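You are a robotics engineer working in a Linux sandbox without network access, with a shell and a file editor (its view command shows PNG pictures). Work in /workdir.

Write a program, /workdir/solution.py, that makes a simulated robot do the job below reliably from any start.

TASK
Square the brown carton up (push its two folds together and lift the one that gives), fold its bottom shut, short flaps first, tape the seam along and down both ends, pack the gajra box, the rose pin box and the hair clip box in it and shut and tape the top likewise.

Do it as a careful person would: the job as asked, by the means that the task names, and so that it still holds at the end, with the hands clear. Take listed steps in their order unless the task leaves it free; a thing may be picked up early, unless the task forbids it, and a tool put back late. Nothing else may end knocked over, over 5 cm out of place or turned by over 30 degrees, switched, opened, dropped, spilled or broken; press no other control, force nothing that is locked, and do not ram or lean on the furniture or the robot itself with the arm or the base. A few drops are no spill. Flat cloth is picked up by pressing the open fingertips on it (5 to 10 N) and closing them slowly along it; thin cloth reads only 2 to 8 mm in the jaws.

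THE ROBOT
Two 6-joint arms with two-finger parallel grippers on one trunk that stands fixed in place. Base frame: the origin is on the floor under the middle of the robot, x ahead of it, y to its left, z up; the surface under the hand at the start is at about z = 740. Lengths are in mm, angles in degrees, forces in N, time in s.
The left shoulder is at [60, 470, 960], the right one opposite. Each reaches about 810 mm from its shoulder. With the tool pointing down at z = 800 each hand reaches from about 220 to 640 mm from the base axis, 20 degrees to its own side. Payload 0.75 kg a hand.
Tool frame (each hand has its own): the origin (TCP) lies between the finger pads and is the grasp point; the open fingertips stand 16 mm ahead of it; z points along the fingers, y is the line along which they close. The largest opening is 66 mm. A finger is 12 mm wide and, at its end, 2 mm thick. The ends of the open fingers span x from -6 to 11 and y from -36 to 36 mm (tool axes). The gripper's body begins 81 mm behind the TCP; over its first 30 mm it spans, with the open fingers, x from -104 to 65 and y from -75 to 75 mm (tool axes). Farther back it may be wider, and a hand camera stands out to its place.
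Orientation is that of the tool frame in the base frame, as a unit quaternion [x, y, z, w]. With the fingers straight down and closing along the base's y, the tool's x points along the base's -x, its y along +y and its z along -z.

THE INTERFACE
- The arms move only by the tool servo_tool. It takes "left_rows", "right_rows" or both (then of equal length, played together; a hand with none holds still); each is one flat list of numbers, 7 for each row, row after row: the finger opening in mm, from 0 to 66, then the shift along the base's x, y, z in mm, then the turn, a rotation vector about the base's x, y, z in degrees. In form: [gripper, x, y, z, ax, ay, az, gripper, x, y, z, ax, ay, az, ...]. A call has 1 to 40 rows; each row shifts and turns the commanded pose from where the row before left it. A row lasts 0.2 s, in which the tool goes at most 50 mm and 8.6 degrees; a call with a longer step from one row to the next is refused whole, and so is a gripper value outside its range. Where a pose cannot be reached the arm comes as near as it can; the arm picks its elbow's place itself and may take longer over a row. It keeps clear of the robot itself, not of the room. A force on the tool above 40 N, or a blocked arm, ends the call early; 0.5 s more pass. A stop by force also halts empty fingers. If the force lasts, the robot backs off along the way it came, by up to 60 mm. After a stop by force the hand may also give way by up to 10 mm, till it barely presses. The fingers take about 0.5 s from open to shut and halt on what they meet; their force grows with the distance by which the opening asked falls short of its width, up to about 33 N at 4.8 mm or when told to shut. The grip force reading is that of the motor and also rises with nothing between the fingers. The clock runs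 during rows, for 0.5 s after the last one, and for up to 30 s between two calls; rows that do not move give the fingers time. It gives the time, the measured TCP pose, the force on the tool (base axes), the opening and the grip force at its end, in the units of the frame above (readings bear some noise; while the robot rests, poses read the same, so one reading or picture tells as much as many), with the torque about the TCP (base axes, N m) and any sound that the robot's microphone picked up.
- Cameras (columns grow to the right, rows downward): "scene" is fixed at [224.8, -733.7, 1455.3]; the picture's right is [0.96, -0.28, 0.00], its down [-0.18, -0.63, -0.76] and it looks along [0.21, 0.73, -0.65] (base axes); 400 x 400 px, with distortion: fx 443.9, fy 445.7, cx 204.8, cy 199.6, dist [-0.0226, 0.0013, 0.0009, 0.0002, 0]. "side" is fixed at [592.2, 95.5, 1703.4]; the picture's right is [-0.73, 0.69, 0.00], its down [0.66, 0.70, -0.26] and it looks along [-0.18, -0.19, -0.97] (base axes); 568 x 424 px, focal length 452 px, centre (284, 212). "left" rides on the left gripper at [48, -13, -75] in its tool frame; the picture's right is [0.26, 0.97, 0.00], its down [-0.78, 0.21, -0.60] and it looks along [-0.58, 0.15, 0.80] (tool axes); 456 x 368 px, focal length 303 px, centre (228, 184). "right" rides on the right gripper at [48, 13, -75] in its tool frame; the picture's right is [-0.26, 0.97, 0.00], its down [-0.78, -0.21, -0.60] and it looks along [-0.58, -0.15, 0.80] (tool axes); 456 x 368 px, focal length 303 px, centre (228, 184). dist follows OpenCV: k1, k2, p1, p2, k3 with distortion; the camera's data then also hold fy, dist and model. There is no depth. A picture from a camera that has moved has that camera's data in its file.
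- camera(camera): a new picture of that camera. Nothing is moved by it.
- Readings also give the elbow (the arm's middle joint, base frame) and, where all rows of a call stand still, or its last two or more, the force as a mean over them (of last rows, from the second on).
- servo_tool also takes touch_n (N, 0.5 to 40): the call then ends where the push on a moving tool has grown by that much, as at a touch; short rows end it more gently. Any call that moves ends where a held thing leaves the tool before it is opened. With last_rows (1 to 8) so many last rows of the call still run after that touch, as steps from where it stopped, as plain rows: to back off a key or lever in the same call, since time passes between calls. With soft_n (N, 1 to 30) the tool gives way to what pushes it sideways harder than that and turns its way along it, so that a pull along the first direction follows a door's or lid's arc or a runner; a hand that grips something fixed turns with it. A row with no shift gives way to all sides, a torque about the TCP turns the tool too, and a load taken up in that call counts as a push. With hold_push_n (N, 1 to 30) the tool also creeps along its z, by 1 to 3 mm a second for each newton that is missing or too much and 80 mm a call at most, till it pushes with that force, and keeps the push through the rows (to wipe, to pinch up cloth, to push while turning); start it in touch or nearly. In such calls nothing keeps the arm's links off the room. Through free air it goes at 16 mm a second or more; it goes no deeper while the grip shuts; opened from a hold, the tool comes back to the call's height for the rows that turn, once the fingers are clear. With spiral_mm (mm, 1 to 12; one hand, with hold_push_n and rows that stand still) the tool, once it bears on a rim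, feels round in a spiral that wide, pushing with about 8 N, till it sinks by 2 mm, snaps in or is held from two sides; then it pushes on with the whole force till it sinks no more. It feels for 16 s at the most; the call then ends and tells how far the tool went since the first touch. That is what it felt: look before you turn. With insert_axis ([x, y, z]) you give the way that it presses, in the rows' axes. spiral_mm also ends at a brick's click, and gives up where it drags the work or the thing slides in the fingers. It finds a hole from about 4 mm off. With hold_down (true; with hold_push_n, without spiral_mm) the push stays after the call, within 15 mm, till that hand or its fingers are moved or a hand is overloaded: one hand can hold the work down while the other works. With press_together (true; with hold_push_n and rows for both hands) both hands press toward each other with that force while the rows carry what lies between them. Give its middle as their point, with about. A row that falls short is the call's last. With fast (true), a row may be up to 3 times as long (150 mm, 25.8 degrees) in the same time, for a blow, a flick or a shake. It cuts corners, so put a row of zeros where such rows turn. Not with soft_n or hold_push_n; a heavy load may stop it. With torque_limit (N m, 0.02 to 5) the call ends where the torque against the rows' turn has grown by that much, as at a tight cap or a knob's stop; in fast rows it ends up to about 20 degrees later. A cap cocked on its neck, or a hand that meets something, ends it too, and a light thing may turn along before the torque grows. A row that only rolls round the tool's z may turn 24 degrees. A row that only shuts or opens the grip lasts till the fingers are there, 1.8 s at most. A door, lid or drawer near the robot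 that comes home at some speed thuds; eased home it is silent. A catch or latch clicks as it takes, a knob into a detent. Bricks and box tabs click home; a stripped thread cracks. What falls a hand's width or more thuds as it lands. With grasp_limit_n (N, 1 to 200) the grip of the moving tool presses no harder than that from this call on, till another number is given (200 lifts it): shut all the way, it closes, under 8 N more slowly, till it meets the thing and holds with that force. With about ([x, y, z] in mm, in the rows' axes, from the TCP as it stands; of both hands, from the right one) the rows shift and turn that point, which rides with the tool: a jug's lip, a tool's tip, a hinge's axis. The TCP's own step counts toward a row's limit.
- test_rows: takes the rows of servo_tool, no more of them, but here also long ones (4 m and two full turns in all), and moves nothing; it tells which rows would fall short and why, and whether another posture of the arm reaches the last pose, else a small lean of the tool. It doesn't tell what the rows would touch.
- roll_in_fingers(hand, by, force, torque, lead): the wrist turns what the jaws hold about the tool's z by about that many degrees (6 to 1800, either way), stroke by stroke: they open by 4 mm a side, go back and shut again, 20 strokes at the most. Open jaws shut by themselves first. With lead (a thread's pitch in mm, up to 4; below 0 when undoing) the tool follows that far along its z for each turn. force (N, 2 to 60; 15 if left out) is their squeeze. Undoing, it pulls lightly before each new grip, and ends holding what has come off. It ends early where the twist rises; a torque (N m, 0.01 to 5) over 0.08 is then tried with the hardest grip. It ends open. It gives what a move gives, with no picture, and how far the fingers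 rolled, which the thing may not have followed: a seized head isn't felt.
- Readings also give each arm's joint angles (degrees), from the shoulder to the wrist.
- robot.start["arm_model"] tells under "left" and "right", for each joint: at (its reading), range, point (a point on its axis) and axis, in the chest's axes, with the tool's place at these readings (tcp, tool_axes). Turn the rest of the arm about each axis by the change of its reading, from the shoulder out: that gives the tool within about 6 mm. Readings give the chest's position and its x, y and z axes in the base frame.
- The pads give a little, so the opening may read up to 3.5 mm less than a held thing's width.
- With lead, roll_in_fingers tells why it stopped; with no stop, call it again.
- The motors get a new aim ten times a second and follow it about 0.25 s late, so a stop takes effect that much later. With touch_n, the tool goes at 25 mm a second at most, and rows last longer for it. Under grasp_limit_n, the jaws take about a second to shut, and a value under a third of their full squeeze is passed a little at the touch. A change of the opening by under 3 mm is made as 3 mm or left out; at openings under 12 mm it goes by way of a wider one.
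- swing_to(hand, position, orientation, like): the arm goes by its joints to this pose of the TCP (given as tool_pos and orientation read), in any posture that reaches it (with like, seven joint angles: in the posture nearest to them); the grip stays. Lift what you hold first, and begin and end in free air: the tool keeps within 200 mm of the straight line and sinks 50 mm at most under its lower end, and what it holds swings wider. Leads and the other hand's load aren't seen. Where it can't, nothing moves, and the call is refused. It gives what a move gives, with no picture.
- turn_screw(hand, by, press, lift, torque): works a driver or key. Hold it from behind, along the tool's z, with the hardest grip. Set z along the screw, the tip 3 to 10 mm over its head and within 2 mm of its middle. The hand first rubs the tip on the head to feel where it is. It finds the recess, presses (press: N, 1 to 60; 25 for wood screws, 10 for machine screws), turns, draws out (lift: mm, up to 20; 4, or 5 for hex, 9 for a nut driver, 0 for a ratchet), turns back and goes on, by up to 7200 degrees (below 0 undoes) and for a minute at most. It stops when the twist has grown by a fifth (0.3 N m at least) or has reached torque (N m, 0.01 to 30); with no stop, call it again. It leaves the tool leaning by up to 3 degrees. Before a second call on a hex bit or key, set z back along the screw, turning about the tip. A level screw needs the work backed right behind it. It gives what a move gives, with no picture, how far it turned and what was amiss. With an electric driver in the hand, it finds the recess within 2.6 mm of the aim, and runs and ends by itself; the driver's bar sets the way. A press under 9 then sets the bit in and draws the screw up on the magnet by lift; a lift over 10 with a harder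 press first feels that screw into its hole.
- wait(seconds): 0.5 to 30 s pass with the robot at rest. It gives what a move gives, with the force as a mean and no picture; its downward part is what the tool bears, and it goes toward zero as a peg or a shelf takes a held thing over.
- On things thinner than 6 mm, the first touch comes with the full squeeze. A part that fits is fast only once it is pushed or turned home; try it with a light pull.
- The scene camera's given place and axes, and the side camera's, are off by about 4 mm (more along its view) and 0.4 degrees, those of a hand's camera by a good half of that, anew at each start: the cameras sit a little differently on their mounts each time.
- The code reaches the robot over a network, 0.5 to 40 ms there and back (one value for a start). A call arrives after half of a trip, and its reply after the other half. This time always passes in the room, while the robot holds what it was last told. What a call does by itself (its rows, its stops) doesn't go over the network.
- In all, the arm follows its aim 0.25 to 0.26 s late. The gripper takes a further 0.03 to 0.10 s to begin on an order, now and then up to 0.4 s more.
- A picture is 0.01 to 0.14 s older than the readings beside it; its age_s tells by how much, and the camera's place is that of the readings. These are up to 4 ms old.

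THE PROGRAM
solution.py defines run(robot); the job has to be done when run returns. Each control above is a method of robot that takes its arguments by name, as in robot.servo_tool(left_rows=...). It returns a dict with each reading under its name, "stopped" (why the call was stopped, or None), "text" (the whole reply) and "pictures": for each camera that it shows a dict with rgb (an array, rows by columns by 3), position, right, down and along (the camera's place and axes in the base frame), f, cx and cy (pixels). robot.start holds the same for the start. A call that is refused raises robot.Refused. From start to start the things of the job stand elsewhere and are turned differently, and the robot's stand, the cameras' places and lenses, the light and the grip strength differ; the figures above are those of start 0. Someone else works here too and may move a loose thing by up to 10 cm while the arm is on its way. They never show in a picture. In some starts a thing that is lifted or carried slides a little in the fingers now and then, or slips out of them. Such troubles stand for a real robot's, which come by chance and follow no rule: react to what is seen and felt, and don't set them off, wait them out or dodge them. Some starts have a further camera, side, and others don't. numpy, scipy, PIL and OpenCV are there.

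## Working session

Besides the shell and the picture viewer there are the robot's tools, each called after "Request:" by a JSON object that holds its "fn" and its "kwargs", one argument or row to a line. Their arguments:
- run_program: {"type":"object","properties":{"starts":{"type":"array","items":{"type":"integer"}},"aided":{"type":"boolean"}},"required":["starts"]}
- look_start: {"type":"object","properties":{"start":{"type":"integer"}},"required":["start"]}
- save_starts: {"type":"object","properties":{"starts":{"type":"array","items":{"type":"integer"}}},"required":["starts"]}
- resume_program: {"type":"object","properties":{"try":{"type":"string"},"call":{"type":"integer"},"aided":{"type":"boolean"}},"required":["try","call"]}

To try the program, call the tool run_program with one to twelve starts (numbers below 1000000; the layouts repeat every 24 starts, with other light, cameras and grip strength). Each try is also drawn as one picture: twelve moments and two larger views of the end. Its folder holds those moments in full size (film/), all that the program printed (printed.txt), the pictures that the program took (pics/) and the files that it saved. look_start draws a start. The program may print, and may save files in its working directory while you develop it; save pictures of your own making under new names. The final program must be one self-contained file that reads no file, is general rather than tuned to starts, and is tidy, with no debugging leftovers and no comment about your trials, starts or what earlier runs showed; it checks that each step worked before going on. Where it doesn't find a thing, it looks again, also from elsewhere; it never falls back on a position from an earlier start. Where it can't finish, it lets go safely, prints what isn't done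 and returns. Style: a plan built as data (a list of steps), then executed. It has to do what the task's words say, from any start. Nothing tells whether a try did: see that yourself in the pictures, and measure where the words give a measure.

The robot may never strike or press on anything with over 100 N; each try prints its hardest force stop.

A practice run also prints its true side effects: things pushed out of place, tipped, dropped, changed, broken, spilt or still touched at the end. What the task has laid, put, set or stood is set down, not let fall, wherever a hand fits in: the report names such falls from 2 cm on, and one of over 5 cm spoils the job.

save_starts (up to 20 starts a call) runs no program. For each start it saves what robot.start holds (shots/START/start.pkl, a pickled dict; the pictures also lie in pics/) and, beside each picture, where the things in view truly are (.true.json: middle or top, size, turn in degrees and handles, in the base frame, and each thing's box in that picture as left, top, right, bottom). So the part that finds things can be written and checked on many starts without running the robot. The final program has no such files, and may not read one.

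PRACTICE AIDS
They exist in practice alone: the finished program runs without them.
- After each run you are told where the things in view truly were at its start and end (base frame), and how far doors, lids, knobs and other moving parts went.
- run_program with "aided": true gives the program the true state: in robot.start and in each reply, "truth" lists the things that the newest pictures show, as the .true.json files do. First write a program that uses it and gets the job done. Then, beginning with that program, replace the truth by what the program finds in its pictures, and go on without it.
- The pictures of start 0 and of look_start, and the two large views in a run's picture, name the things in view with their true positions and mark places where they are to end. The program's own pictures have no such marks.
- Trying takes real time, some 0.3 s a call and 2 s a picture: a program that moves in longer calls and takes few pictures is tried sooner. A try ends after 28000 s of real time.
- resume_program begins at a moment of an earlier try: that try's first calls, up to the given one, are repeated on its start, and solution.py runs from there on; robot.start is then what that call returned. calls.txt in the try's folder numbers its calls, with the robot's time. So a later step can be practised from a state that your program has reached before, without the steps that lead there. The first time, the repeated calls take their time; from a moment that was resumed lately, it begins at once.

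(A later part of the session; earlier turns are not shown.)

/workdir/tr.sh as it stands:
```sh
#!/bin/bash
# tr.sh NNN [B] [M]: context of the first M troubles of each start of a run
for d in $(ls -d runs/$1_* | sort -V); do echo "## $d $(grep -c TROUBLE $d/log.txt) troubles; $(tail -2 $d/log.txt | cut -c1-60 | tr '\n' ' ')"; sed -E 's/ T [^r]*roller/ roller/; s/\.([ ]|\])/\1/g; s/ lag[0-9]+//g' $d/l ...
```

Request:
{"fn": "run_program", "kwargs": {
  "starts": [24,25,26,27,28,29,32,33],
  "aided": true
}}

```text
start 24: the program ran to its end; ended at 1390 s after 588 calls; force stops 0; side effects: none; picture: runs/112_start24/film.png
truly, at the start (base frame, mm): brown carton middle [430.0, -172.0, 742.0], turned -125.0 degrees; gajra box middle [310.0, 107.0, 758.0], turned 60.0 degrees; brown carton inside top [397.0, -149.0, 813.0], turned -125.0 degrees; rose pin box middle [439.0, 51.0, 755.0], turned -34.0 degrees; hair clip box middle [628.0, 142.0, 757.0], turned -115.0 degrees; brown carton back top flap middle [416.0, -333.0, 751.0], turned to 0.0 degrees (shut 90.0, open 0.0); brown carton back wall middle [349.0, -286.0, 751.0], turned to 178.0 degrees (shut 90.0, open 0.0); brown carton front top flap middle [496.0, -219.0, 742.0], turned to 0.0 degrees (shut 90.0, open 0.0); brown carton left top flap middle [510.0, -192.0, 748.0], turned to 0.0 degrees (shut 90.0, open 0.0); red tape gun middle [416.0, -457.0, 769.0], turned 11.0 degrees; brown carton left wall middle [447.0, -147.0, 748.0], turned to 2.0 degrees (shut 90.0, open 0.0); brown carton back bottom flap middle [283.0, -240.0, 751.0], turned to 0.0 degrees (shut 90.0, open 0.0); brown carton front bottom flap middle [363.0, -125.0, 742.0], turned to 0.0 degrees (shut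 90.0, open 0.0); brown carton left bottom flap middle [384.0, -103.0, 748.0], turned to 0.0 degrees (shut 90.0, open 0.0); carton leaflet middle [695.0, -189.0, 873.0], turned -91.0 degrees
truly, at the end (base frame, mm): brown carton middle [340.0, -81.0, 787.0], turned 161.0 degrees; silk kerchief middle [413.0, -691.0, 765.0], its own corners [[305.0, -710.0, 804.0], [325.0, -595.0, 740.0], [553.0, -729.0, 741.0], [463.0, -815.0, 776.0]], 27% lying open; red tape gun middle [436.0, -461.0, 769.0], turned 10.0 degrees; brown carton back top flap middle [376.0, 21.0, 833.0], turned to 90.3 degrees (shut 90.0, open 0.0); brown carton back wall middle [388.0, 55.0, 787.0], turned to 90.2 degrees (shut 90.0, open 0.0); brown carton right top flap middle [302.0, 9.0, 829.0], turned to 90.0 degrees (shut 90.0, open 0.0)
truly, parts that move: brown carton back top flap turns from 90 (shut) to 0 (open) degrees: 0 at the start, -115.3 to 90.4 on the way, 90.3 at the end; brown carton back wall turns from 90 (shut) to 0 (open) degrees: 178 at the start, 45 to 178 on the way, 90.2 at the end; brown carton front top flap turns from 90 (shut) to 0 (open) degrees: 0 at the start, -1.1 to 90.4 on the way, 90.2 at the end; brown carton left top flap turns from 90 (shut) to 0 (open) degrees: 0 at the start, 0 to 129.5 on the way, 90 at the end; brown carton left wall turns from 90 (shut) to 0 (open) degrees: 2 at the start, 2 to 135 on the way, 89.8 at the end; brown carton back bottom flap turns from 90 (shut) to 0 (open) degrees: 0 at the start, -0.3 to 90.4 on the way, 90 at the end; brown carton front bottom flap turns from 90 (shut) to 0 (open) degrees: 0 at the start, 0 to 90.4 on the way, 90 at the end; brown carton left bottom flap turns from 90 (shut) to 0 (open) degrees: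 0 at the start, -0.3 to 132.2 on the way, 89.7 at the end

start 25: the program ran to its end; ended at 1654 s after 668 calls; force stops 4, the hardest at 54 N; side effects: tape gun is still touched; picture: runs/112_start25/film.png
truly, at the start (base frame, mm): brown carton middle [399.0, -132.0, 742.0], turned -96.0 degrees; gajra box middle [331.0, 94.0, 758.0], turned -88.0 degrees; brown carton inside top [360.0, -128.0, 813.0], turned -96.0 degrees; rose pin box middle [476.0, 47.0, 755.0], turned -46.0 degrees; hair clip box middle [611.0, 98.0, 757.0], turned 100.0 degrees; brown carton back wall middle [385.0, -271.0, 751.0], turned to 178.0 degrees (shut 90.0, open 0.0); brown carton back bottom flap middle [304.0, -263.0, 751.0], turned to 0.0 degrees (shut 90.0, open 0.0); brown carton right wall middle [382.0, -301.0, 744.0], turned to 2.0 degrees (shut 90.0, open 0.0); brown carton front bottom flap middle [318.0, -124.0, 742.0], turned to 0.0 degrees (shut 90.0, open 0.0); brown carton right bottom flap middle [305.0, -293.0, 744.0], turned to -0.0 degrees (shut 90.0, open 0.0); brown carton left wall middle [402.0, -102.0, 748.0], turned to 2.0 degrees (shut 90.0, open 0.0); brown carton left bottom flap middle [325.0, -94.0, 748.0], turned to 0.0 degrees (shut 90.0, open 0.0); brown carton back top flap middle [466.0, -280.0, 751.0], turned to 0.0 degrees (shut 90.0, open 0.0); brown carton right top flap middle [459.0, -309.0, 744.0], turned to -0.0 degrees (shut 90.0, open 0.0); brown carton front top flap middle [480.0, -140.0, 742.0], turned to 0.0 degrees (shut 90.0, open 0.0); brown carton left top flap middle [479.0, -110.0, 748.0], turned to 0.0 degrees (shut 90.0, open 0.0)
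truly, at the end (base frame, mm): brown carton middle [352.0, -87.0, 787.0], turned 161.0 degrees; red tape gun middle [652.0, -380.0, 794.0], turned 79.0 degrees; carton leaflet middle [754.0, -229.0, 873.0], turned -90.0 degrees; brown carton left top flap middle [437.0, -41.0, 829.0], turned to 90.0 degrees (shut 90.0, open 0.0); brown carton front top flap middle [364.0, -54.0, 833.0], turned to 90.2 degrees (shut 90.0, open 0.0); brown carton back top flap middle [386.0, 15.0, 833.0], turned to 90.3 degrees (shut 90.0, open 0.0); silk kerchief middle [463.0, -741.0, 765.0], its own corners [[355.0, -760.0, 803.0], [375.0, -645.0, 740.0], [603.0, -779.0, 741.0], [513.0, -865.0, 776.0]], 27% lying open; brown carton back wall middle [398.0, 49.0, 787.0], turned to 90.6 degrees (shut 90.0, open 0.0); brown carton right top flap middle [313.0, 3.0, 829.0], turned to 90.0 degrees (shut 90.0, open 0.0)
truly, parts that move: brown carton back wall turns from 90 (shut) to 0 (open) degrees: 178 at the start, 45 to 178 on the way, 90.6 at the end; brown carton back bottom flap turns from 90 (shut) to 0 (open) degrees: 0 at the start, -0.2 to 90.4 on the way, 90 at the end; brown carton right wall turns from 90 (shut) to 0 (open) degrees: 2 at the start, 2 to 135 on the way, 89.4 at the end; brown carton front bottom flap turns from 90 (shut) to 0 (open) degrees: 0 at the start, 0 to 90.4 on the way, 90 at the end; brown carton right bottom flap turns from 90 (shut) to 0 (open) degrees: -0 at the start, -0 to 138.8 on the way, 89.7 at the end; brown carton left wall turns from 90 (shut) to 0 (open) degrees: 2 at the start, 2 to 135 on the way, 89.4 at the end; brown carton left bottom flap turns from 90 (shut) to 0 (open) degrees: 0 at the start, -0.2 to 132.6 on the way,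 89.7 at the end; brown carton back top flap turns from 90 (shut) to 0 (open) degrees: 0 at the start, -113.9 to 90.3 on the way, 90.3 at the end

start 26: the program ran to its end; ended at 1435 s after 602 calls; force stops 0; side effects: none; picture: runs/112_start26/film.png
truly, at the start (base frame, mm): brown carton middle [415.0, -110.0, 742.0], turned -98.0 degrees; gajra box middle [347.0, 162.0, 758.0], turned -63.0 degrees; brown carton inside top [376.0, -105.0, 813.0], turned -98.0 degrees; rose pin box middle [447.0, 85.0, 755.0], turned 90.0 degrees; hair clip box middle [583.0, 137.0, 757.0], turned 79.0 degrees; brown carton back bottom flap middle [314.0, -237.0, 751.0], turned to 0.0 degrees (shut 90.0, open 0.0); brown carton front bottom flap middle [334.0, -99.0, 742.0], turned to 0.0 degrees (shut 90.0, open 0.0); brown carton left bottom flap middle [342.0, -69.0, 748.0], turned to 0.0 degrees (shut 90.0, open 0.0); brown carton back wall middle [395.0, -249.0, 751.0], turned to 178.0 degrees (shut 90.0, open 0.0); brown carton left wall middle [419.0, -80.0, 748.0], turned to 2.0 degrees (shut 90.0, open 0.0); brown carton back top flap middle [475.0, -260.0, 751.0], turned to 0.0 degrees (shut 90.0, open 0.0); brown carton left top flap middle [496.0, -91.0, 748.0], turned to 0.0 degrees (shut 90.0, open 0.0); brown carton front top flap middle [495.0, -122.0, 742.0], turned to 0.0 degrees (shut 90.0, open 0.0); red tape gun middle [427.0, -432.0, 769.0], turned 4.0 degrees
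truly, at the end (base frame, mm): brown carton middle [358.0, -79.0, 787.0], turned 163.0 degrees; red tape gun middle [438.0, -439.0, 769.0], turned -10.0 degrees; silk kerchief middle [463.0, -641.0, 765.0], its own corners [[355.0, -660.0, 804.0], [375.0, -545.0, 740.0], [603.0, -679.0, 741.0], [513.0, -765.0, 776.0]], 27% lying open
truly, parts that move: brown carton back bottom flap turns from 90 (shut) to 0 (open) degrees: 0 at the start, -0.3 to 90.4 on the way, 90 at the end; brown carton front bottom flap turns from 90 (shut) to 0 (open) degrees: 0 at the start, 0 to 90.3 on the way, 90 at the end; brown carton left bottom flap turns from 90 (shut) to 0 (open) degrees: 0 at the start, 0 to 136.4 on the way, 89.7 at the end; brown carton back wall turns from 90 (shut) to 0 (open) degrees: 178 at the start, 45 to 178 on the way, 91.3 at the end; brown carton left wall turns from 90 (shut) to 0 (open) degrees: 2 at the start, 2 to 135 on the way, 88.7 at the end; brown carton back top flap turns from 90 (shut) to 0 (open) degrees: 0 at the start, -112 to 90.3 on the way, 90.3 at the end; brown carton left top flap turns from 90 (shut) to 0 (open) degrees: 0 at the start, -0.1 to 129.4 on the way, 90 at the end; brown carton front top flap turns from 90 (shut) to 0 (open) degrees: 0 at the start, -1.3 to 90.3 on the way, 90.2 at the end

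start 27: the program ran to its end; ended at 1883 s after 752 calls; force stops 1, the hardest at 44 N; side effects: none; picture: runs/112_start27/film.png
truly, at the start (base frame, mm): brown carton middle [445.0, -131.0, 742.0], turned -96.0 degrees; gajra box middle [299.0, 128.0, 758.0], turned -166.0 degrees; brown carton inside top [406.0, -126.0, 813.0], turned -96.0 degrees; rose pin box middle [430.0, 150.0, 755.0], turned -90.0 degrees; hair clip box middle [459.0, 25.0, 757.0], turned -9.0 degrees; brown carton back bottom flap middle [350.0, -261.0, 751.0], turned to 0.0 degrees (shut 90.0, open 0.0); brown carton back wall middle [430.0, -270.0, 751.0], turned to 178.0 degrees (shut 90.0, open 0.0); brown carton right bottom flap middle [350.0, -291.0, 744.0], turned to -0.0 degrees (shut 90.0, open 0.0); brown carton right wall middle [427.0, -300.0, 744.0], turned to 2.0 degrees (shut 90.0, open 0.0); brown carton front bottom flap middle [364.0, -122.0, 742.0], turned to 0.0 degrees (shut 90.0, open 0.0); brown carton left bottom flap middle [371.0, -92.0, 748.0], turned to 0.0 degrees (shut 90.0, open 0.0); brown carton left wall middle [448.0, -101.0, 748.0], turned to 2.0 degrees (shut 90.0, open 0.0); brown carton back top flap middle [511.0, -278.0, 751.0], turned to 0.0 degrees (shut 90.0, open 0.0); brown carton right top flap middle [504.0, -308.0, 744.0], turned to -0.0 degrees (shut 90.0, open 0.0); brown carton front top flap middle [526.0, -139.0, 742.0], turned to 0.0 degrees (shut 90.0, open 0.0); brown carton left top flap middle [525.0, -109.0, 748.0], turned to 0.0 degrees (shut 90.0, open 0.0)
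truly, at the end (base frame, mm): brown carton middle [386.0, -107.0, 787.0], turned 171.0 degrees; silk kerchief middle [413.0, -691.0, 765.0], its own corners [[305.0, -710.0, 804.0], [325.0, -595.0, 740.0], [553.0, -729.0, 741.0], [463.0, -815.0, 776.0]], 27% lying open; red tape gun middle [415.0, -483.0, 769.0], turned 4.0 degrees
truly, parts that move: brown carton back bottom flap turns from 90 (shut) to 0 (open) degrees: 0 at the start, -0.5 to 90.4 on the way, 90 at the end; brown carton back wall turns from 90 (shut) to 0 (open) degrees: 178 at the start, 45 to 178 on the way, 90.9 at the end; brown carton right bottom flap turns from 90 (shut) to 0 (open) degrees: -0 at the start, -0 to 138.1 on the way, 89.7 at the end; brown carton right wall turns from 90 (shut) to 0 (open) degrees: 2 at the start, 2 to 135 on the way, 89.1 at the end; brown carton front bottom flap turns from 90 (shut) to 0 (open) degrees: 0 at the start, 0 to 90.4 on the way, 90 at the end; brown carton left bottom flap turns from 90 (shut) to 0 (open) degrees: 0 at the start, 0 to 138.3 on the way, 89.7 at the end; brown carton left wall turns from 90 (shut) to 0 (open) degrees: 2 at the start, 2 to 135 on the way, 89.1 at the end; brown carton back top flap turns from 90 (shut) to 0 (open) degrees: 0 at the start, -111.3 to 90.4 on the way, 90.3 at the end

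start 28: the program ran to its end; ended at 254 s after 114 calls; force stops 4, the hardest at 52 N; side effects: carton leaflet is still touched; picture: runs/112_start28/film.png
truly, at the start (base frame, mm): brown carton middle [439.0, -140.0, 742.0], turned -88.0 degrees; gajra box middle [303.0, 68.0, 758.0], turned 88.0 degrees; brown carton inside top [400.0, -141.0, 813.0], turned -88.0 degrees; rose pin box middle [416.0, 136.0, 755.0], turned -105.0 degrees; hair clip box middle [506.0, 98.0, 757.0], turned -107.0 degrees; brown carton left bottom flap middle [361.0, -113.0, 748.0], turned to 0.0 degrees (shut 90.0, open 0.0); brown carton front bottom flap middle [358.0, -143.0, 742.0], turned to 0.0 degrees (shut 90.0, open 0.0); brown carton back bottom flap middle [364.0, -283.0, 751.0], turned to 0.0 degrees (shut 90.0, open 0.0); brown carton left wall middle [438.0, -110.0, 748.0], turned to 2.0 degrees (shut 90.0, open 0.0); brown carton right bottom flap middle [369.0, -313.0, 744.0], turned to -0.0 degrees (shut 90.0, open 0.0); brown carton back wall middle [445.0, -280.0, 751.0], turned to 178.0 degrees (shut 90.0, open 0.0); brown carton right wall middle [446.0, -310.0, 744.0], turned to 2.0 degrees (shut 90.0, open 0.0); brown carton left top flap middle [515.0, -106.0, 748.0], turned to 0.0 degrees (shut 90.0, open 0.0); brown carton front top flap middle [520.0, -136.0, 742.0], turned to 0.0 degrees (shut 90.0, open 0.0); brown carton back top flap middle [526.0, -276.0, 751.0], turned to -0.0 degrees (shut 90.0, open 0.0); brown carton right top flap middle [523.0, -306.0, 744.0], turned to -0.0 degrees (shut 90.0, open 0.0)
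truly, at the end (base frame, mm): gajra box middle [282.0, 187.0, 758.0], turned -1.0 degrees; brown carton inside top [400.0, -141.0, 813.0], turned -88.0 degrees; rose pin box middle [420.0, 186.0, 755.0], turned 180.0 degrees; hair clip box middle [506.0, 98.0, 757.0], turned -107.0 degrees; brown carton back top flap middle [526.0, -276.0, 751.0], turned to -0.0 degrees (shut 90.0, open 0.0); brown carton right top flap middle [523.0, -306.0, 744.0], turned to -0.0 degrees (shut 90.0, open 0.0); carton leaflet middle [704.0, -162.0, 873.0], turned -90.0 degrees; brown carton right wall middle [446.0, -310.0, 744.0], turned to 2.0 degrees (shut 90.0, open 0.0); brown carton back wall middle [445.0, -280.0, 751.0], turned to 178.0 degrees (shut 90.0, open 0.0); brown carton front top flap middle [520.0, -136.0, 742.0], turned to 0.0 degrees (shut 90.0, open 0.0); brown carton left top flap middle [515.0, -106.0, 748.0], turned to 0.0 degrees (shut 90.0, open 0.0); red tape gun middle [432.0, -499.0, 769.0], turned 3.0 degrees; brown carton right bottom flap middle [369.0, -313.0, 744.0], turned to -0.0 degrees (shut 90.0, open 0.0); brown carton back bottom flap middle [364.0, -283.0, 751.0], turned to 0.0 degrees (shut 90.0, open 0.0); brown carton left wall middle [438.0, -110.0, 748.0], turned to 2.0 degrees (shut 90.0, open 0.0); brown carton front bottom flap middle [358.0, -143.0, 742.0], turned to 0.0 degrees (shut 90.0, open 0.0)
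truly, parts that move: brown carton left bottom flap turns from 90 (shut) to 0 (open) degrees: 0 at the start, 0 to 0 on the way, 0 at the end; brown carton front bottom flap turns from 90 (shut) to 0 (open) degrees: 0 at the start, 0 to 0 on the way, 0 at the end; brown carton back bottom flap turns from 90 (shut) to 0 (open) degrees: 0 at the start, 0 to 0 on the way, 0 at the end; brown carton left wall turns from 90 (shut) to 0 (open) degrees: 2 at the start, 2 to 2 on the way, 2 at the end; brown carton right bottom flap turns from 90 (shut) to 0 (open) degrees: -0 at the start, -0 to -0 on the way, -0 at the end; brown carton back wall turns from 90 (shut) to 0 (open) degrees: 178 at the start, 178 to 178 on the way, 178 at the end; brown carton right wall turns from 90 (shut) to 0 (open) degrees: 2 at the start, 2 to 2 on the way, 2 at the end; brown carton left top flap turns from 90 (shut) to 0 (open) degrees: 0 at the start, 0 to 0 on the way, 0 at the end

start 29: the program ran to its end; ended at 1342 s after 500 calls; force stops 1, the hardest at 54 N; side effects: tape gun on the floor; kerchief was pushed out of place; carton back bottom is still touched; carton front bottom is still touched; picture: runs/112_start29/film.png
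truly, at the start (base frame, mm): brown carton middle [443.0, -216.0, 742.0], turned -90.0 degrees; gajra box middle [353.0, 4.0, 758.0], turned -86.0 degrees; brown carton inside top [403.0, -216.0, 813.0], turned -90.0 degrees; rose pin box middle [453.0, 4.0, 755.0], turned -95.0 degrees; hair clip box middle [595.0, -95.0, 757.0], turned 84.0 degrees; brown carton back bottom flap middle [362.0, -356.0, 751.0], turned to 0.0 degrees (shut 90.0, open 0.0); brown carton right bottom flap middle [366.0, -386.0, 744.0], turned to -0.0 degrees (shut 90.0, open 0.0); brown carton back wall middle [443.0, -356.0, 751.0], turned to 178.0 degrees (shut 90.0, open 0.0); brown carton right wall middle [443.0, -386.0, 744.0], turned to 2.0 degrees (shut 90.0, open 0.0); brown carton front bottom flap middle [362.0, -216.0, 742.0], turned to 0.0 degrees (shut 90.0, open 0.0); brown carton back top flap middle [524.0, -356.0, 751.0], turned to 0.0 degrees (shut 90.0, open 0.0); brown carton left bottom flap middle [366.0, -186.0, 748.0], turned to 0.0 degrees (shut 90.0, open 0.0); brown carton right top flap middle [520.0, -386.0, 744.0], turned to -0.0 degrees (shut 90.0, open 0.0); brown carton left wall middle [443.0, -186.0, 748.0], turned to 2.0 degrees (shut 90.0, open 0.0); brown carton front top flap middle [524.0, -216.0, 742.0], turned to 0.0 degrees (shut 90.0, open 0.0); red tape gun middle [462.0, -587.0, 769.0], turned 2.0 degrees
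truly, at the end (base frame, mm): brown carton middle [356.0, -134.0, 856.0], turned -16.0 degrees; gajra box middle [323.0, 87.0, 758.0], turned 179.0 degrees; brown carton inside top [376.0, -65.0, 896.0], turned -16.0 degrees; rose pin box middle [456.0, 85.0, 755.0], turned -1.0 degrees; hair clip box middle [578.0, 25.0, 757.0], turned 85.0 degrees; brown carton left bottom flap middle [313.0, -47.0, 898.0], turned to 90.0 degrees (shut 90.0, open 0.0); brown carton left wall middle [279.0, -37.0, 856.0], turned to 89.0 degrees (shut 90.0, open 0.0); brown carton front bottom flap middle [366.0, -99.0, 902.0], turned to 90.2 degrees (shut 90.0, open 0.0); brown carton back bottom flap middle [388.0, -31.0, 902.0], turned to 90.4 degrees (shut 90.0, open 0.0); brown carton back wall middle [398.0, 4.0, 856.0], turned to 91.0 degrees (shut 90.0, open 0.0); brown carton left top flap middle [279.0, -37.0, 779.0], turned to 0.0 degrees (shut 90.0, open 0.0); brown carton right bottom flap middle [441.0, -83.0, 898.0], turned to 90.0 degrees (shut 90.0, open 0.0); brown carton front top flap middle [355.0, -136.0, 775.0], turned to -4.2 degrees (shut 90.0, open 0.0); brown carton right wall middle [475.0, -93.0, 856.0], turned to 89.0 degrees (shut 90.0, open 0.0); brown carton right top flap middle [475.0, -93.0, 779.0], turned to -0.0 degrees (shut 90.0, open 0.0); silk kerchief middle [547.0, -91.0, 764.0], its own corners [[510.0, -91.0, 740.0], [543.0, 4.0, 766.0], [540.0, -131.0, 762.0], [544.0, -61.0, 822.0]], 11% lying open
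truly, parts that move: brown carton back bottom flap turns from 90 (shut) to 0 (open) degrees: 0 at the start, -2.6 to 90.4 on the way, 90.4 at the end; brown carton right bottom flap turns from 90 (shut) to 0 (open) degrees: -0 at the start, -0 to 134.3 on the way, 90 at the end; brown carton back wall turns from 90 (shut) to 0 (open) degrees: 178 at the start, 45 to 178 on the way, 91 at the end; brown carton right wall turns from 90 (shut) to 0 (open) degrees: 2 at the start, 2 to 135 on the way, 89 at the end; brown carton front bottom flap turns from 90 (shut) to 0 (open) degrees: 0 at the start, 0 to 90.4 on the way, 90.2 at the end; brown carton back top flap turns from 90 (shut) to 0 (open) degrees: 0 at the start, 0 to 6.3 on the way, 5.3 at the end; brown carton left bottom flap turns from 90 (shut) to 0 (open) degrees: 0 at the start, 0 to 134 on the way, 90 at the end; brown carton right top flap turns from 90 (shut) to 0 (open) degrees: -0 at the start, -0 to -0 on the way, -0 at the end

start 32: the program ran to its end; ended at 1484 s after 618 calls; force stops 0; side effects: none; picture: runs/112_start32/film.png
truly, at the start (base frame, mm): brown carton middle [393.0, -116.0, 742.0], turned -90.0 degrees; gajra box middle [303.0, 104.0, 758.0], turned -86.0 degrees; brown carton inside top [353.0, -116.0, 813.0], turned -90.0 degrees; rose pin box middle [423.0, 45.0, 755.0], turned -91.0 degrees; hair clip box middle [591.0, 103.0, 757.0], turned 123.0 degrees; brown carton left bottom flap middle [316.0, -86.0, 748.0], turned to 0.0 degrees (shut 90.0, open 0.0); brown carton front bottom flap middle [312.0, -116.0, 742.0], turned to 0.0 degrees (shut 90.0, open 0.0); brown carton left wall middle [393.0, -86.0, 748.0], turned to 2.0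 degrees (shut 90.0, open 0.0); brown carton back bottom flap middle [312.0, -256.0, 751.0], turned to 0.0 degrees (shut 90.0, open 0.0); brown carton back wall middle [393.0, -256.0, 751.0], turned to 178.0 degrees (shut 90.0, open 0.0); brown carton left top flap middle [470.0, -86.0, 748.0], turned to 0.0 degrees (shut 90.0, open 0.0); brown carton front top flap middle [474.0, -116.0, 742.0], turned to 0.0 degrees (shut 90.0, open 0.0); brown carton back top flap middle [474.0, -256.0, 751.0], turned to 0.0 degrees (shut 90.0, open 0.0); carton leaflet middle [692.0, -186.0, 873.0], turned -90.0 degrees; red tape gun middle [412.0, -487.0, 769.0], turned 2.0 degrees
truly, at the end (base frame, mm): brown carton middle [351.0, -91.0, 787.0], turned 159.0 degrees; red tape gun middle [401.0, -483.0, 769.0], turned 6.0 degrees; silk kerchief middle [413.0, -691.0, 765.0], its own corners [[305.0, -710.0, 804.0], [325.0, -595.0, 740.0], [553.0, -729.0, 741.0], [463.0, -815.0, 776.0]], 27% lying open; brown carton right top flap middle [314.0, 1.0, 829.0], turned to 90.0 degrees (shut 90.0, open 0.0); brown carton back top flap middle [387.0, 11.0, 833.0], turned to 90.3 degrees (shut 90.0, open 0.0); brown carton back wall middle [400.0, 44.0, 787.0], turned to 91.7 degrees (shut 90.0, open 0.0)
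truly, parts that move: brown carton left bottom flap turns from 90 (shut) to 0 (open) degrees: 0 at the start, -0.1 to 133 on the way, 89.7 at the end; brown carton front bottom flap turns from 90 (shut) to 0 (open) degrees: 0 at the start, -1.6 to 90.4 on the way, 90 at the end; brown carton left wall turns from 90 (shut) to 0 (open) degrees: 2 at the start, 2 to 135 on the way, 88.3 at the end; brown carton back bottom flap turns from 90 (shut) to 0 (open) degrees: 0 at the start, -1 to 90.4 on the way, 90 at the end; brown carton back wall turns from 90 (shut) to 0 (open) degrees: 178 at the start, 45 to 178 on the way, 91.7 at the end; brown carton left top flap turns from 90 (shut) to 0 (open) degrees: 0 at the start, 0 to 129.4 on the way, 90 at the end; brown carton front top flap turns from 90 (shut) to 0 (open) degrees: 0 at the start, -2 to 90.4 on the way, 90.2 at the end; brown carton back top flap turns from 90 (shut) to 0 (open) degrees: 0 at the start, -114.8 to 90.3 on the way, 90.3 at the end

start 33: the program ran to its end; ended at 1547 s after 687 calls; force stops 0; side effects: none; picture: runs/112_start33/film.png
truly, at the start (base frame, mm): brown carton middle [424.0, -131.0, 742.0], turned -102.0 degrees; gajra box middle [384.0, 162.0, 758.0], turned -173.0 degrees; brown carton inside top [386.0, -123.0, 813.0], turned -102.0 degrees; rose pin box middle [500.0, 32.0, 755.0], turned -174.0 degrees; hair clip box middle [626.0, 151.0, 757.0], turned -68.0 degrees; brown carton back top flap middle [474.0, -285.0, 751.0], turned to 0.0 degrees (shut 90.0, open 0.0); brown carton back wall middle [394.0, -268.0, 751.0], turned to 178.0 degrees (shut 90.0, open 0.0); brown carton back bottom flap middle [315.0, -250.0, 751.0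], turned to 0.0 degrees (shut 90.0, open 0.0); brown carton front top flap middle [504.0, -149.0, 742.0], turned to 0.0 degrees (shut 90.0, open 0.0); brown carton left top flap middle [506.0, -118.0, 748.0], turned to 0.0 degrees (shut 90.0, open 0.0); brown carton left wall middle [431.0, -102.0, 748.0], turned to 2.0 degrees (shut 90.0, open 0.0); red tape gun middle [447.0, -458.0, 769.0], turned -3.0 degrees; brown carton front bottom flap middle [345.0, -114.0, 742.0], turned to 0.0 degrees (shut 90.0, open 0.0); brown carton left bottom flap middle [355.0, -85.0, 748.0], turned to 0.0 degrees (shut 90.0, open 0.0); carton leaflet middle [716.0, -156.0, 873.0], turned -91.0 degrees
truly, at the end (base frame, mm): brown carton middle [351.0, -84.0, 787.0], turned 160.0 degrees; red tape gun middle [450.0, -466.0, 769.0], turned -13.0 degrees; silk kerchief middle [463.0, -691.0, 765.0], its own corners [[355.0, -710.0, 803.0], [375.0, -595.0, 740.0], [603.0, -729.0, 741.0], [513.0, -815.0, 776.0]], 27% lying open; brown carton back top flap middle [387.0, 18.0, 833.0], turned to 90.3 degrees (shut 90.0, open 0.0); brown carton back wall middle [399.0, 52.0, 787.0], turned to 90.7 degrees (shut 90.0, open 0.0); brown carton right top flap middle [313.0, 7.0, 829.0], turned to 90.0 degrees (shut 90.0, open 0.0)
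truly, parts that move: brown carton back top flap turns from 90 (shut) to 0 (open) degrees: 0 at the start, -116.7 to 90.3 on the way, 90.3 at the end; brown carton back wall turns from 90 (shut) to 0 (open) degrees: 178 at the start, 45 to 178 on the way, 90.7 at the end; brown carton back bottom flap turns from 90 (shut) to 0 (open) degrees: 0 at the start, -0.6 to 90.4 on the way, 90 at the end; brown carton front top flap turns from 90 (shut) to 0 (open) degrees: 0 at the start, -5.5 to 90.4 on the way, 90.2 at the end; brown carton left top flap turns from 90 (shut) to 0 (open) degrees: 0 at the start, 0 to 129.3 on the way, 90 at the end; brown carton left wall turns from 90 (shut) to 0 (open) degrees: 2 at the start, 2 to 135 on the way, 89.3 at the end; brown carton front bottom flap turns from 90 (shut) to 0 (open) degrees: 0 at the start, -0.2 to 90.4 on the way, 90 at the end; brown carton left bottom flap turns from 90 (shut) to 0 (open) degrees: 0 at the start, -0.3 to 136.1 on the way, 89.7 at the end
```

```bash
cd /workdir && ./tr.sh 112 5 4
```

```text
## runs/112_start24 0 troubles; == END [1389|588] T 364,-13,162 sh90 f90,90,90,90 real 2058s 
## runs/112_start25 5 troubles; [1654|668] R[646 -340 830] e[0 0 0] F[-2 0 6] g0 T 375,-19,1 real 2359s 
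  roll_wall -1 0 rips 2 g22
   HEARD snap
  roll_wall 1 0 rips 2 g24
== 14 end_taping  [657|266] L[381 33 911] e[-2 0 6] F[1 -1 29] g50 R[355 -1 1153] e[1 -3 -1] F[-2 -2 -5] g24 roller[31 7 45] lean5 sw3 tw-0 rel[-0 4 10] in[-200 35 -20]
   STOPPED stopped in row 21 (right hand): the held thing left the tool; the commanded pose is now the measured one
!! TROUBLE ['end_taping:1819', 'put_gun:1691', 'glide:992', 'must:987']
   [671|272] L[393 61 963] e[-1 1 -2] F[0 0 -1] g50 R[442 -485 919] e[0 0 0] F[-2 1 0] g0 T 362,-20,158 sh89 f90,90,90,90
Trying to put the tape gun back: stopped in row 21 (right hand): the held thing left the tool.
--
== 31 end_taping  [1428|600] L[393 33 842] e[-3 2 0] F[0 0 25] g50 R[363 -32 1082] e[5 -2 -2] F[-2 0 -5] g24 roller[19 1 36] lean7 sw11 tw4 rel[-2 -8 9] in[-200 35 -26]
   HEARD thud
   STOPPED stopped (right hand): the held thing left the tool; the commanded pose is now the measured one
  gun red t 654,-384,84 err 15,2,4
   STOPPED stopped in row 19 (right hand): the force on the tool passed its limit at 51 N (the readings are from after th
!! TROUBLE ['end_taping:1822', 'fetch_gun:1646', 'tip_gun_over:1605', 'must:987']
   [1560|630] R[646 -340 832] e[0 0 0] F[-2 0 7] g0 roller[-390 -133 36] lean-162 sw71 tw54 rel[36 -34 113] in[-94 38 25]
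Trying to put the tape gun back: stopped in row 19 (right hand): the force on the tool passed its limit at 51 N (the readings are from after the stop).
== 31 end_taping  [1572|637] roller[-393 -137 37] lean-164 sw70 tw53 rel[60 -15 66] in[-369 -34 477]
  gun red t 667,-383,82 err 15,0,3
   STOPPED stopped in row 16 (right hand): the force on the tool passed its limit at 54 N (the readings are from after th
!! TROUBLE ['end_taping:1822', 'fetch_gun:1646', 'tip_gun_over:1605', 'must:987']
   [1592|642] R[641 -347 826] e[0 0 0] F[-4 0 6] g0 roller[-392 -138 39] lean-165 sw70 tw54 rel[35 12 89] in[-100 45 26]
Trying to put the tape gun back: stopped in row 16 (right hand): the force on the tool passed its limit at 54 N (the readings are from after the stop).
== 31 end_taping  [1604|649] roller[-392 -135 37] lean-164 sw70 tw53 rel[59 -15 65] in[-370 -35 479]
  gun red t 667,-380,82 err 15,1,3
   STOPPED stopped in row 17 (right hand): the force on the tool passed its limit at 51 N (the readings are from after th
!! TROUBLE ['end_taping:1822', 'fetch_gun:1646', 'tip_gun_over:1605', 'must:987']
   [1624|654] R[644 -343 828] e[0 0 0] F[-3 0 6] g0 roller[-392 -136 39] lean-165 sw70 tw54 rel[35 11 90] in[-97 42 25]
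Trying to put the tape gun back: stopped in row 17 (right hand): the force on the tool passed its limit at 51 N (the readings are from after the stop).
## runs/112_start26 1 troubles; == END [1434|602] T 380,-8,164 sh91 f90,90,90,90 real 2119s 
  carton 367,-20,163 sh86 f90,90,90,90 err 4,-4,3 T 363,-16,160 sh89 f90,90,90,90
   HEARD snap
  roll_wall 1 0 rips 2 g23
== 14 end_taping  [638|252] L[386 29 910] e[-1 0 5] F[0 0 31] g50 R[349 -27 1153] e[4 -4 -2] F[-3 -2 -4] g23 roller[23 1 43] lean8 sw9 tw1 rel[-2 -4 7] in[-202 36 -17]
   STOPPED stopped in row 5 (right hand): the held thing left the tool; the commanded pose is now the measured one
!! TROUBLE ['end_taping:1826', 'put_gun:1692', 'must:987']
   [693|277] R[391 -452 874] e[0 0 0] F[0 -1 1] g0 T 366,-15,162 sh89 f90,90,90,90
Trying to put the tape gun back: stopped in row 5 (right hand): the held thing left the tool.
## runs/112_start27 3 troubles; == END [1882|752] T 399,-35,172 sh91 f90,90,90,90 real 2821s 
== 28 shut_long_flaps  [1155|464] T 378,-21,163 sh91 f75,0,67,-10
== 29 tack_seam  [1211|488] L[303 5 836] e[-2 3 -6] F[2 -3 13] g66 T 383,-14,164 sh91 f90,90,90,90
  gun red t 419,-489,7 err 4,-2,2
   HEARD thud
   STOPPED stopped (right hand): the held thing left the tool; the commanded pose is now the measured one
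!! TROUBLE ['tack_seam:1795', 'take_gun:1682']
   [1248|504] L[304 4 837] e[-2 3 -5] F[-2 2 6] g66 R[391 -310 1122] e[-3 -3 -30] F[-2 -1 0] g0 roller[-80 -391 -60] lean-95 sw26 tw6 rel[56 -62 86] in[ 68 75 -343]
Trying to shut and tape the top: the gun has slipped out.
--
== 28 shut_long_flaps  [1315|530] T 396,-26,169 sh91 f87,52,88,45
  carton 398,-30,168 sh90 f90,90,90,90 err 2,-4,-1 T 396,-26,169 sh91 f87,52,88,45
== 29 tack_seam  [1345|543] L[318 -16 836] e[-3 -1 -6] F[2 -3 14] g66 T 394,-28,169 sh91 f90,90,90,90
   HEARD thud
   STOPPED stopped (right hand): the held thing left the tool; the commanded pose is now the measured one
!! TROUBLE ['tack_seam:1795', 'take_gun:1682']
   [1381|559] L[318 -16 838] e[-3 -2 -4] F[-1 2 6] g66 R[395 -310 1140] e[ 1 -3 -12] F[-2 -1 0] g0 roller[-135 -425 46] lean-120 sw44 tw48 rel[-23 -2 114] in[243 -177 -42
Trying to shut and tape the top: the gun has slipped out.
--
  carton 405,-43,172 sh90 f90,90,90,90 err 2,-5,-1 T 403,-38,173 sh91 f87,52,88,45
== 29 tack_seam  [1594|620] L[324 -33 835] e[-3 -1 -7] F[0 -2 17] g66 roller[-190 -306 -79] lean-93 sw54 tw-7 rel[-167 29 -1] in[-66 -340 -354]
   margin right [ 709 -495  743] [-2 69 18  0 93 58] -> [-2 76 18  0 87 58] -26
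   SHORT right row 6 (row 6: joint 2 at its end (1 is at the shoulder); short by 8.0 mm and 0.0 degrees)
   SHORT right row 1 (row 1: joint 2 at its end (1 is at the shoulder); short by 20.0 mm and 1.0 degrees)
!! TROUBLE ['tack_seam:1795', 'take_gun:1675', 'lift_gun:1657', 'must:987']
   [1611|629] L[325 -33 836] e[-3 -1 -6] F[2 -6 36] g66 R[671 -492 794] e[0 0 0] F[-12 0 30] g55 roller[-191 -314 -53] lean-97 sw52 tw12 rel[165 3 9] in[-161 34 -26]
Trying to shut and tape the top: row 1 (row 1: joint 2 at its end (1 is at the shoulder).
## runs/112_start28 4 troubles; [254|114] R[661 -303 833] e[0 0 0] F[-23 -6 15] g24 T 442,-2 real 324s 
  box hair  623,-314,198 err 117,-412,-55
  close left rose  419,143,75 err 3,7,0
  box hair  623,-314,198 err 117,-412,-55
  box hair  669,-303,187 err 163,-401,-66
   STOPPED stopped in row 17 (right hand): the force on the tool passed its limit at 40 N (the readings are from after th
!! TROUBLE ['pull_closer:1216', 'go:1001', 'glide:992', 'must:987']
   [198|73] R[660 -301 832] e[0 0 0] F[-16 -2 11] g24 T 442,-210,-88 sh2
Trying to square the carton up: stopped in row 17 (right hand): the force on the tool passed its limit at 40 N (the readings are from after the stop).
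== 2 find_stance  [209|80] T 442,-210,-88 sh2
== 3 clear_table  [209|82] T 442,-210,-88 sh2
  box hair  672,-300,8 err 166,-398,-65
   STOPPED stopped in row 17 (right hand): the force on the tool passed its limit at 52 N (the readings are from after th
!! TROUBLE ['pull_closer:1216', 'go:1001', 'glide:992', 'must:987']
   [216|86] R[661 -301 833] e[0 0 0] F[-27 -6 17] g23 T 442,-210,-88 sh2
Trying to square the carton up: stopped in row 17 (right hand): the force on the tool passed its limit at 52 N (the readings are from after the stop).
== 2 find_stance  [228|93] T 442,-210,-88 sh2
== 3 clear_table  [228|95] T 442,-210,-88 sh2
  box hair  672,-300,8 err 166,-398,-65
   STOPPED stopped in row 17 (right hand): the force on the tool passed its limit at 50 N (the readings are from after th
!! TROUBLE ['pull_closer:1216', 'go:1001', 'glide:992', 'must:987']
   [235|99] R[661 -299 833] e[0 0 0] F[-28 -7 17] g24 T 442,-210,-88 sh2
Trying to square the carton up: stopped in row 17 (right hand): the force on the tool passed its limit at 50 N (the readings are from after the stop).
== 2 find_stance  [246|106] T 442,-210,-88 sh2
== 3 clear_table  [246|108] T 442,-210,-88 sh2
  box hair  672,-302,9 err 166,-400,-64
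   STOPPED stopped in row 17 (right hand): the force on the tool passed its limit at 51 N (the readings are from after th
!! TROUBLE ['pull_closer:1216', 'go:1001', 'glide:992', 'must:987']
   [254|112] R[661 -303 833] e[0 0 0] F[-23 -6 15] g24 T 442,-210,-88 sh2
!! FAILED RuntimeError('stopped in row 17 (right hand): the force on the tool passed its limit at 51 N (the readings are from after the stop)') ['run:2168', 'execute:2006
## runs/112_start29 5 troubles; [1342|500] L[291 -47 908] e[-5 0 2] F[-1 0 20] g66 R[232 -80 real 2627s 
== 10 fetch_gun  [420|150] T 382,-158,154 sh88 f76,0,77,0
== 11 shut_long_flaps  [420|150] T 382,-158,154 sh88 f76,0,77,0
== 12 tack_seam  [498|185] L[286 -38 908] e[-2 -2 3] F[1 -3 20] g66 T 368,-60,160 sh90 f90,90,90,90
   HEARD thud
   STOPPED stopped (right hand): the held thing left the tool; the commanded pose is now the measured one
!! TROUBLE ['tack_seam:1795', 'take_gun:1682']
   [535|201] L[286 -40 912] e[-1 -3 6] F[-1 1 6] g66 R[452 -416 1142] e[-1 -2 -14] F[-2 0 0] g0 roller[-92 -510 -123] lean-95 sw26 tw6 rel[60 -54 98] in[ 21 204 -376]
Trying to shut and tape the bottom: the gun has slipped out.
--
  roll_top -8 18 rips 0 g22
  roll_top -8 -18 rips 3 g22
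   HEARD snap
  roll_top -8 36 rips 0 g19
  roll_top -8 -36 rips 0 g19
!! TROUBLE ['tack_seam:1801', 'until_taped:1789']
   [849|324] L[294 -50 908] e[-4 -2 2] F[-1 -2 23] g66 R[522 -60 1132] e[0 1 -4] F[0 -1 -7] g19 roller[-109 19 25] lean-0 sw-2 tw-0 rel[0 6 0] in[-203 29 -29]
Trying to shut and tape the bottom: the tape does not stick to the seam's far half.
== 10 fetch_gun  [895|340] T 374,-72,163 sh89 f90,90,90,90
== 11 shut_long_flaps  [895|342] T 374,-72,163 sh89 f90,90,90,90
== 12 tack_seam  [924|355] L[291 -49 908] e[-6 -2 2] F[-1 -2 20] g66 T 376,-68,163 sh89 f90,90,90,90
   HEARD thud
   STOPPED stopped (right hand): the held thing left the tool; the commanded pose is now the measured one
!! TROUBLE ['tack_seam:1795', 'take_gun:1682']
   [960|371] L[291 -51 909] e[-6 -3 3] F[-1 -2 4] g66 R[452 -416 1142] e[-1 -2 -14] F[-2 0 0] g0 roller[-163 -337 -18] lean-121 sw45 tw50 rel[-17 7 116] in[104 -233 -29]
Trying to shut and tape the bottom: the gun has slipped out.
   margin right [ 386 -451 1131] [-11 -16 142 -42 -66  28] -> [-28 -23 154 -54 -79  34] -4
   margin right [ 386 -451 1161] [-28 -23 154 -54 -79  34] -> [-28 -28 150 -56 -74  41] -4
== 10 fetch_gun  [988|385] roller[-150 -309 -164] lean-92 sw51 tw-51 rel[-67 67 68] in[ 80 306 -109]
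  gun red t 559,-718,-74 err 79,-175,-7
   STOPPED stopped in row 5 (right hand): the force on the tool passed its limit at 54 N (the readings are from after the
!! TROUBLE ['fetch_gun:1647', 'hoist_gun:1634', 'must:987']
   [1020|395] R[370 -618 831] e[0 0 0] F[2 -1 -5] g26 roller[-86 -538 -228] lean-23 sw-8 tw30 rel[-69 -45 39] in[-169 2 -12]
Trying to shut and tape the bottom: stopped in row 5 (right hand): the force on the tool passed its limit at 54 N (the readings are from after the stop).
## runs/112_start32 1 troubles; == END [1483|618] T 376,-24,160 sh92 f90,90,90,90 real 2167s 
   HEARD snap
  roll_wall 1 0 rips 2 g19
== 14 end_taping  [644|264] L[372 28 910] e[0 2 5] F[1 -2 30] g50 R[341 -3 1164] e[2 0 -2] F[-2 -2 -5] g19 roller[-4 -12 42] lean14 sw1 tw3 rel[-2 3 1] in[-215 31 -37]
   HEARD thud
   STOPPED stopped in row 13 (right hand): the held thing left the tool; the commanded pose is now the measured one
!! TROUBLE ['end_taping:1819', 'put_gun:1688', 'glide:992', 'must:987']
   [648|267] L[380 56 962] e[-3 1 -3] F[-1 0 -3] g50 R[398 -306 1161] e[0 0 0] F[2 0 0] g0 roller[-4 -6 43] lean14 sw1 tw11 rel[16 13 -3] in[-177 228 195]
Trying to put the tape gun back: stopped in row 13 (right hand): the held thing left the tool.
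## runs/112_start33 1 troubles; == END [1546|687] T 375,-16,161 sh91 f90,90,90,90 real 2428s 
  roll_wall -1 0 rips False g22
  roll_wall -1 18 rips False g21
  roll_wall -1 -18 rips False g21
  roll_wall -1 36 rips False g20
  roll_wall -1 -36 rips False g19
!! TROUBLE ['tape_seam:1813', 'until_taped:1789']
   [667|293] L[394 20 912] e[-1 -2 7] F[1 0 29] g50 R[377 31 1145] e[3 0 -6] F[2 2 -4] g19 roller[-7 20 17] lean15 sw-1 tw-5 rel[2 -7 -0] in[-221 37 -31]
Trying to shut and tape the bottom: the tape does not stick to the far wall.
```

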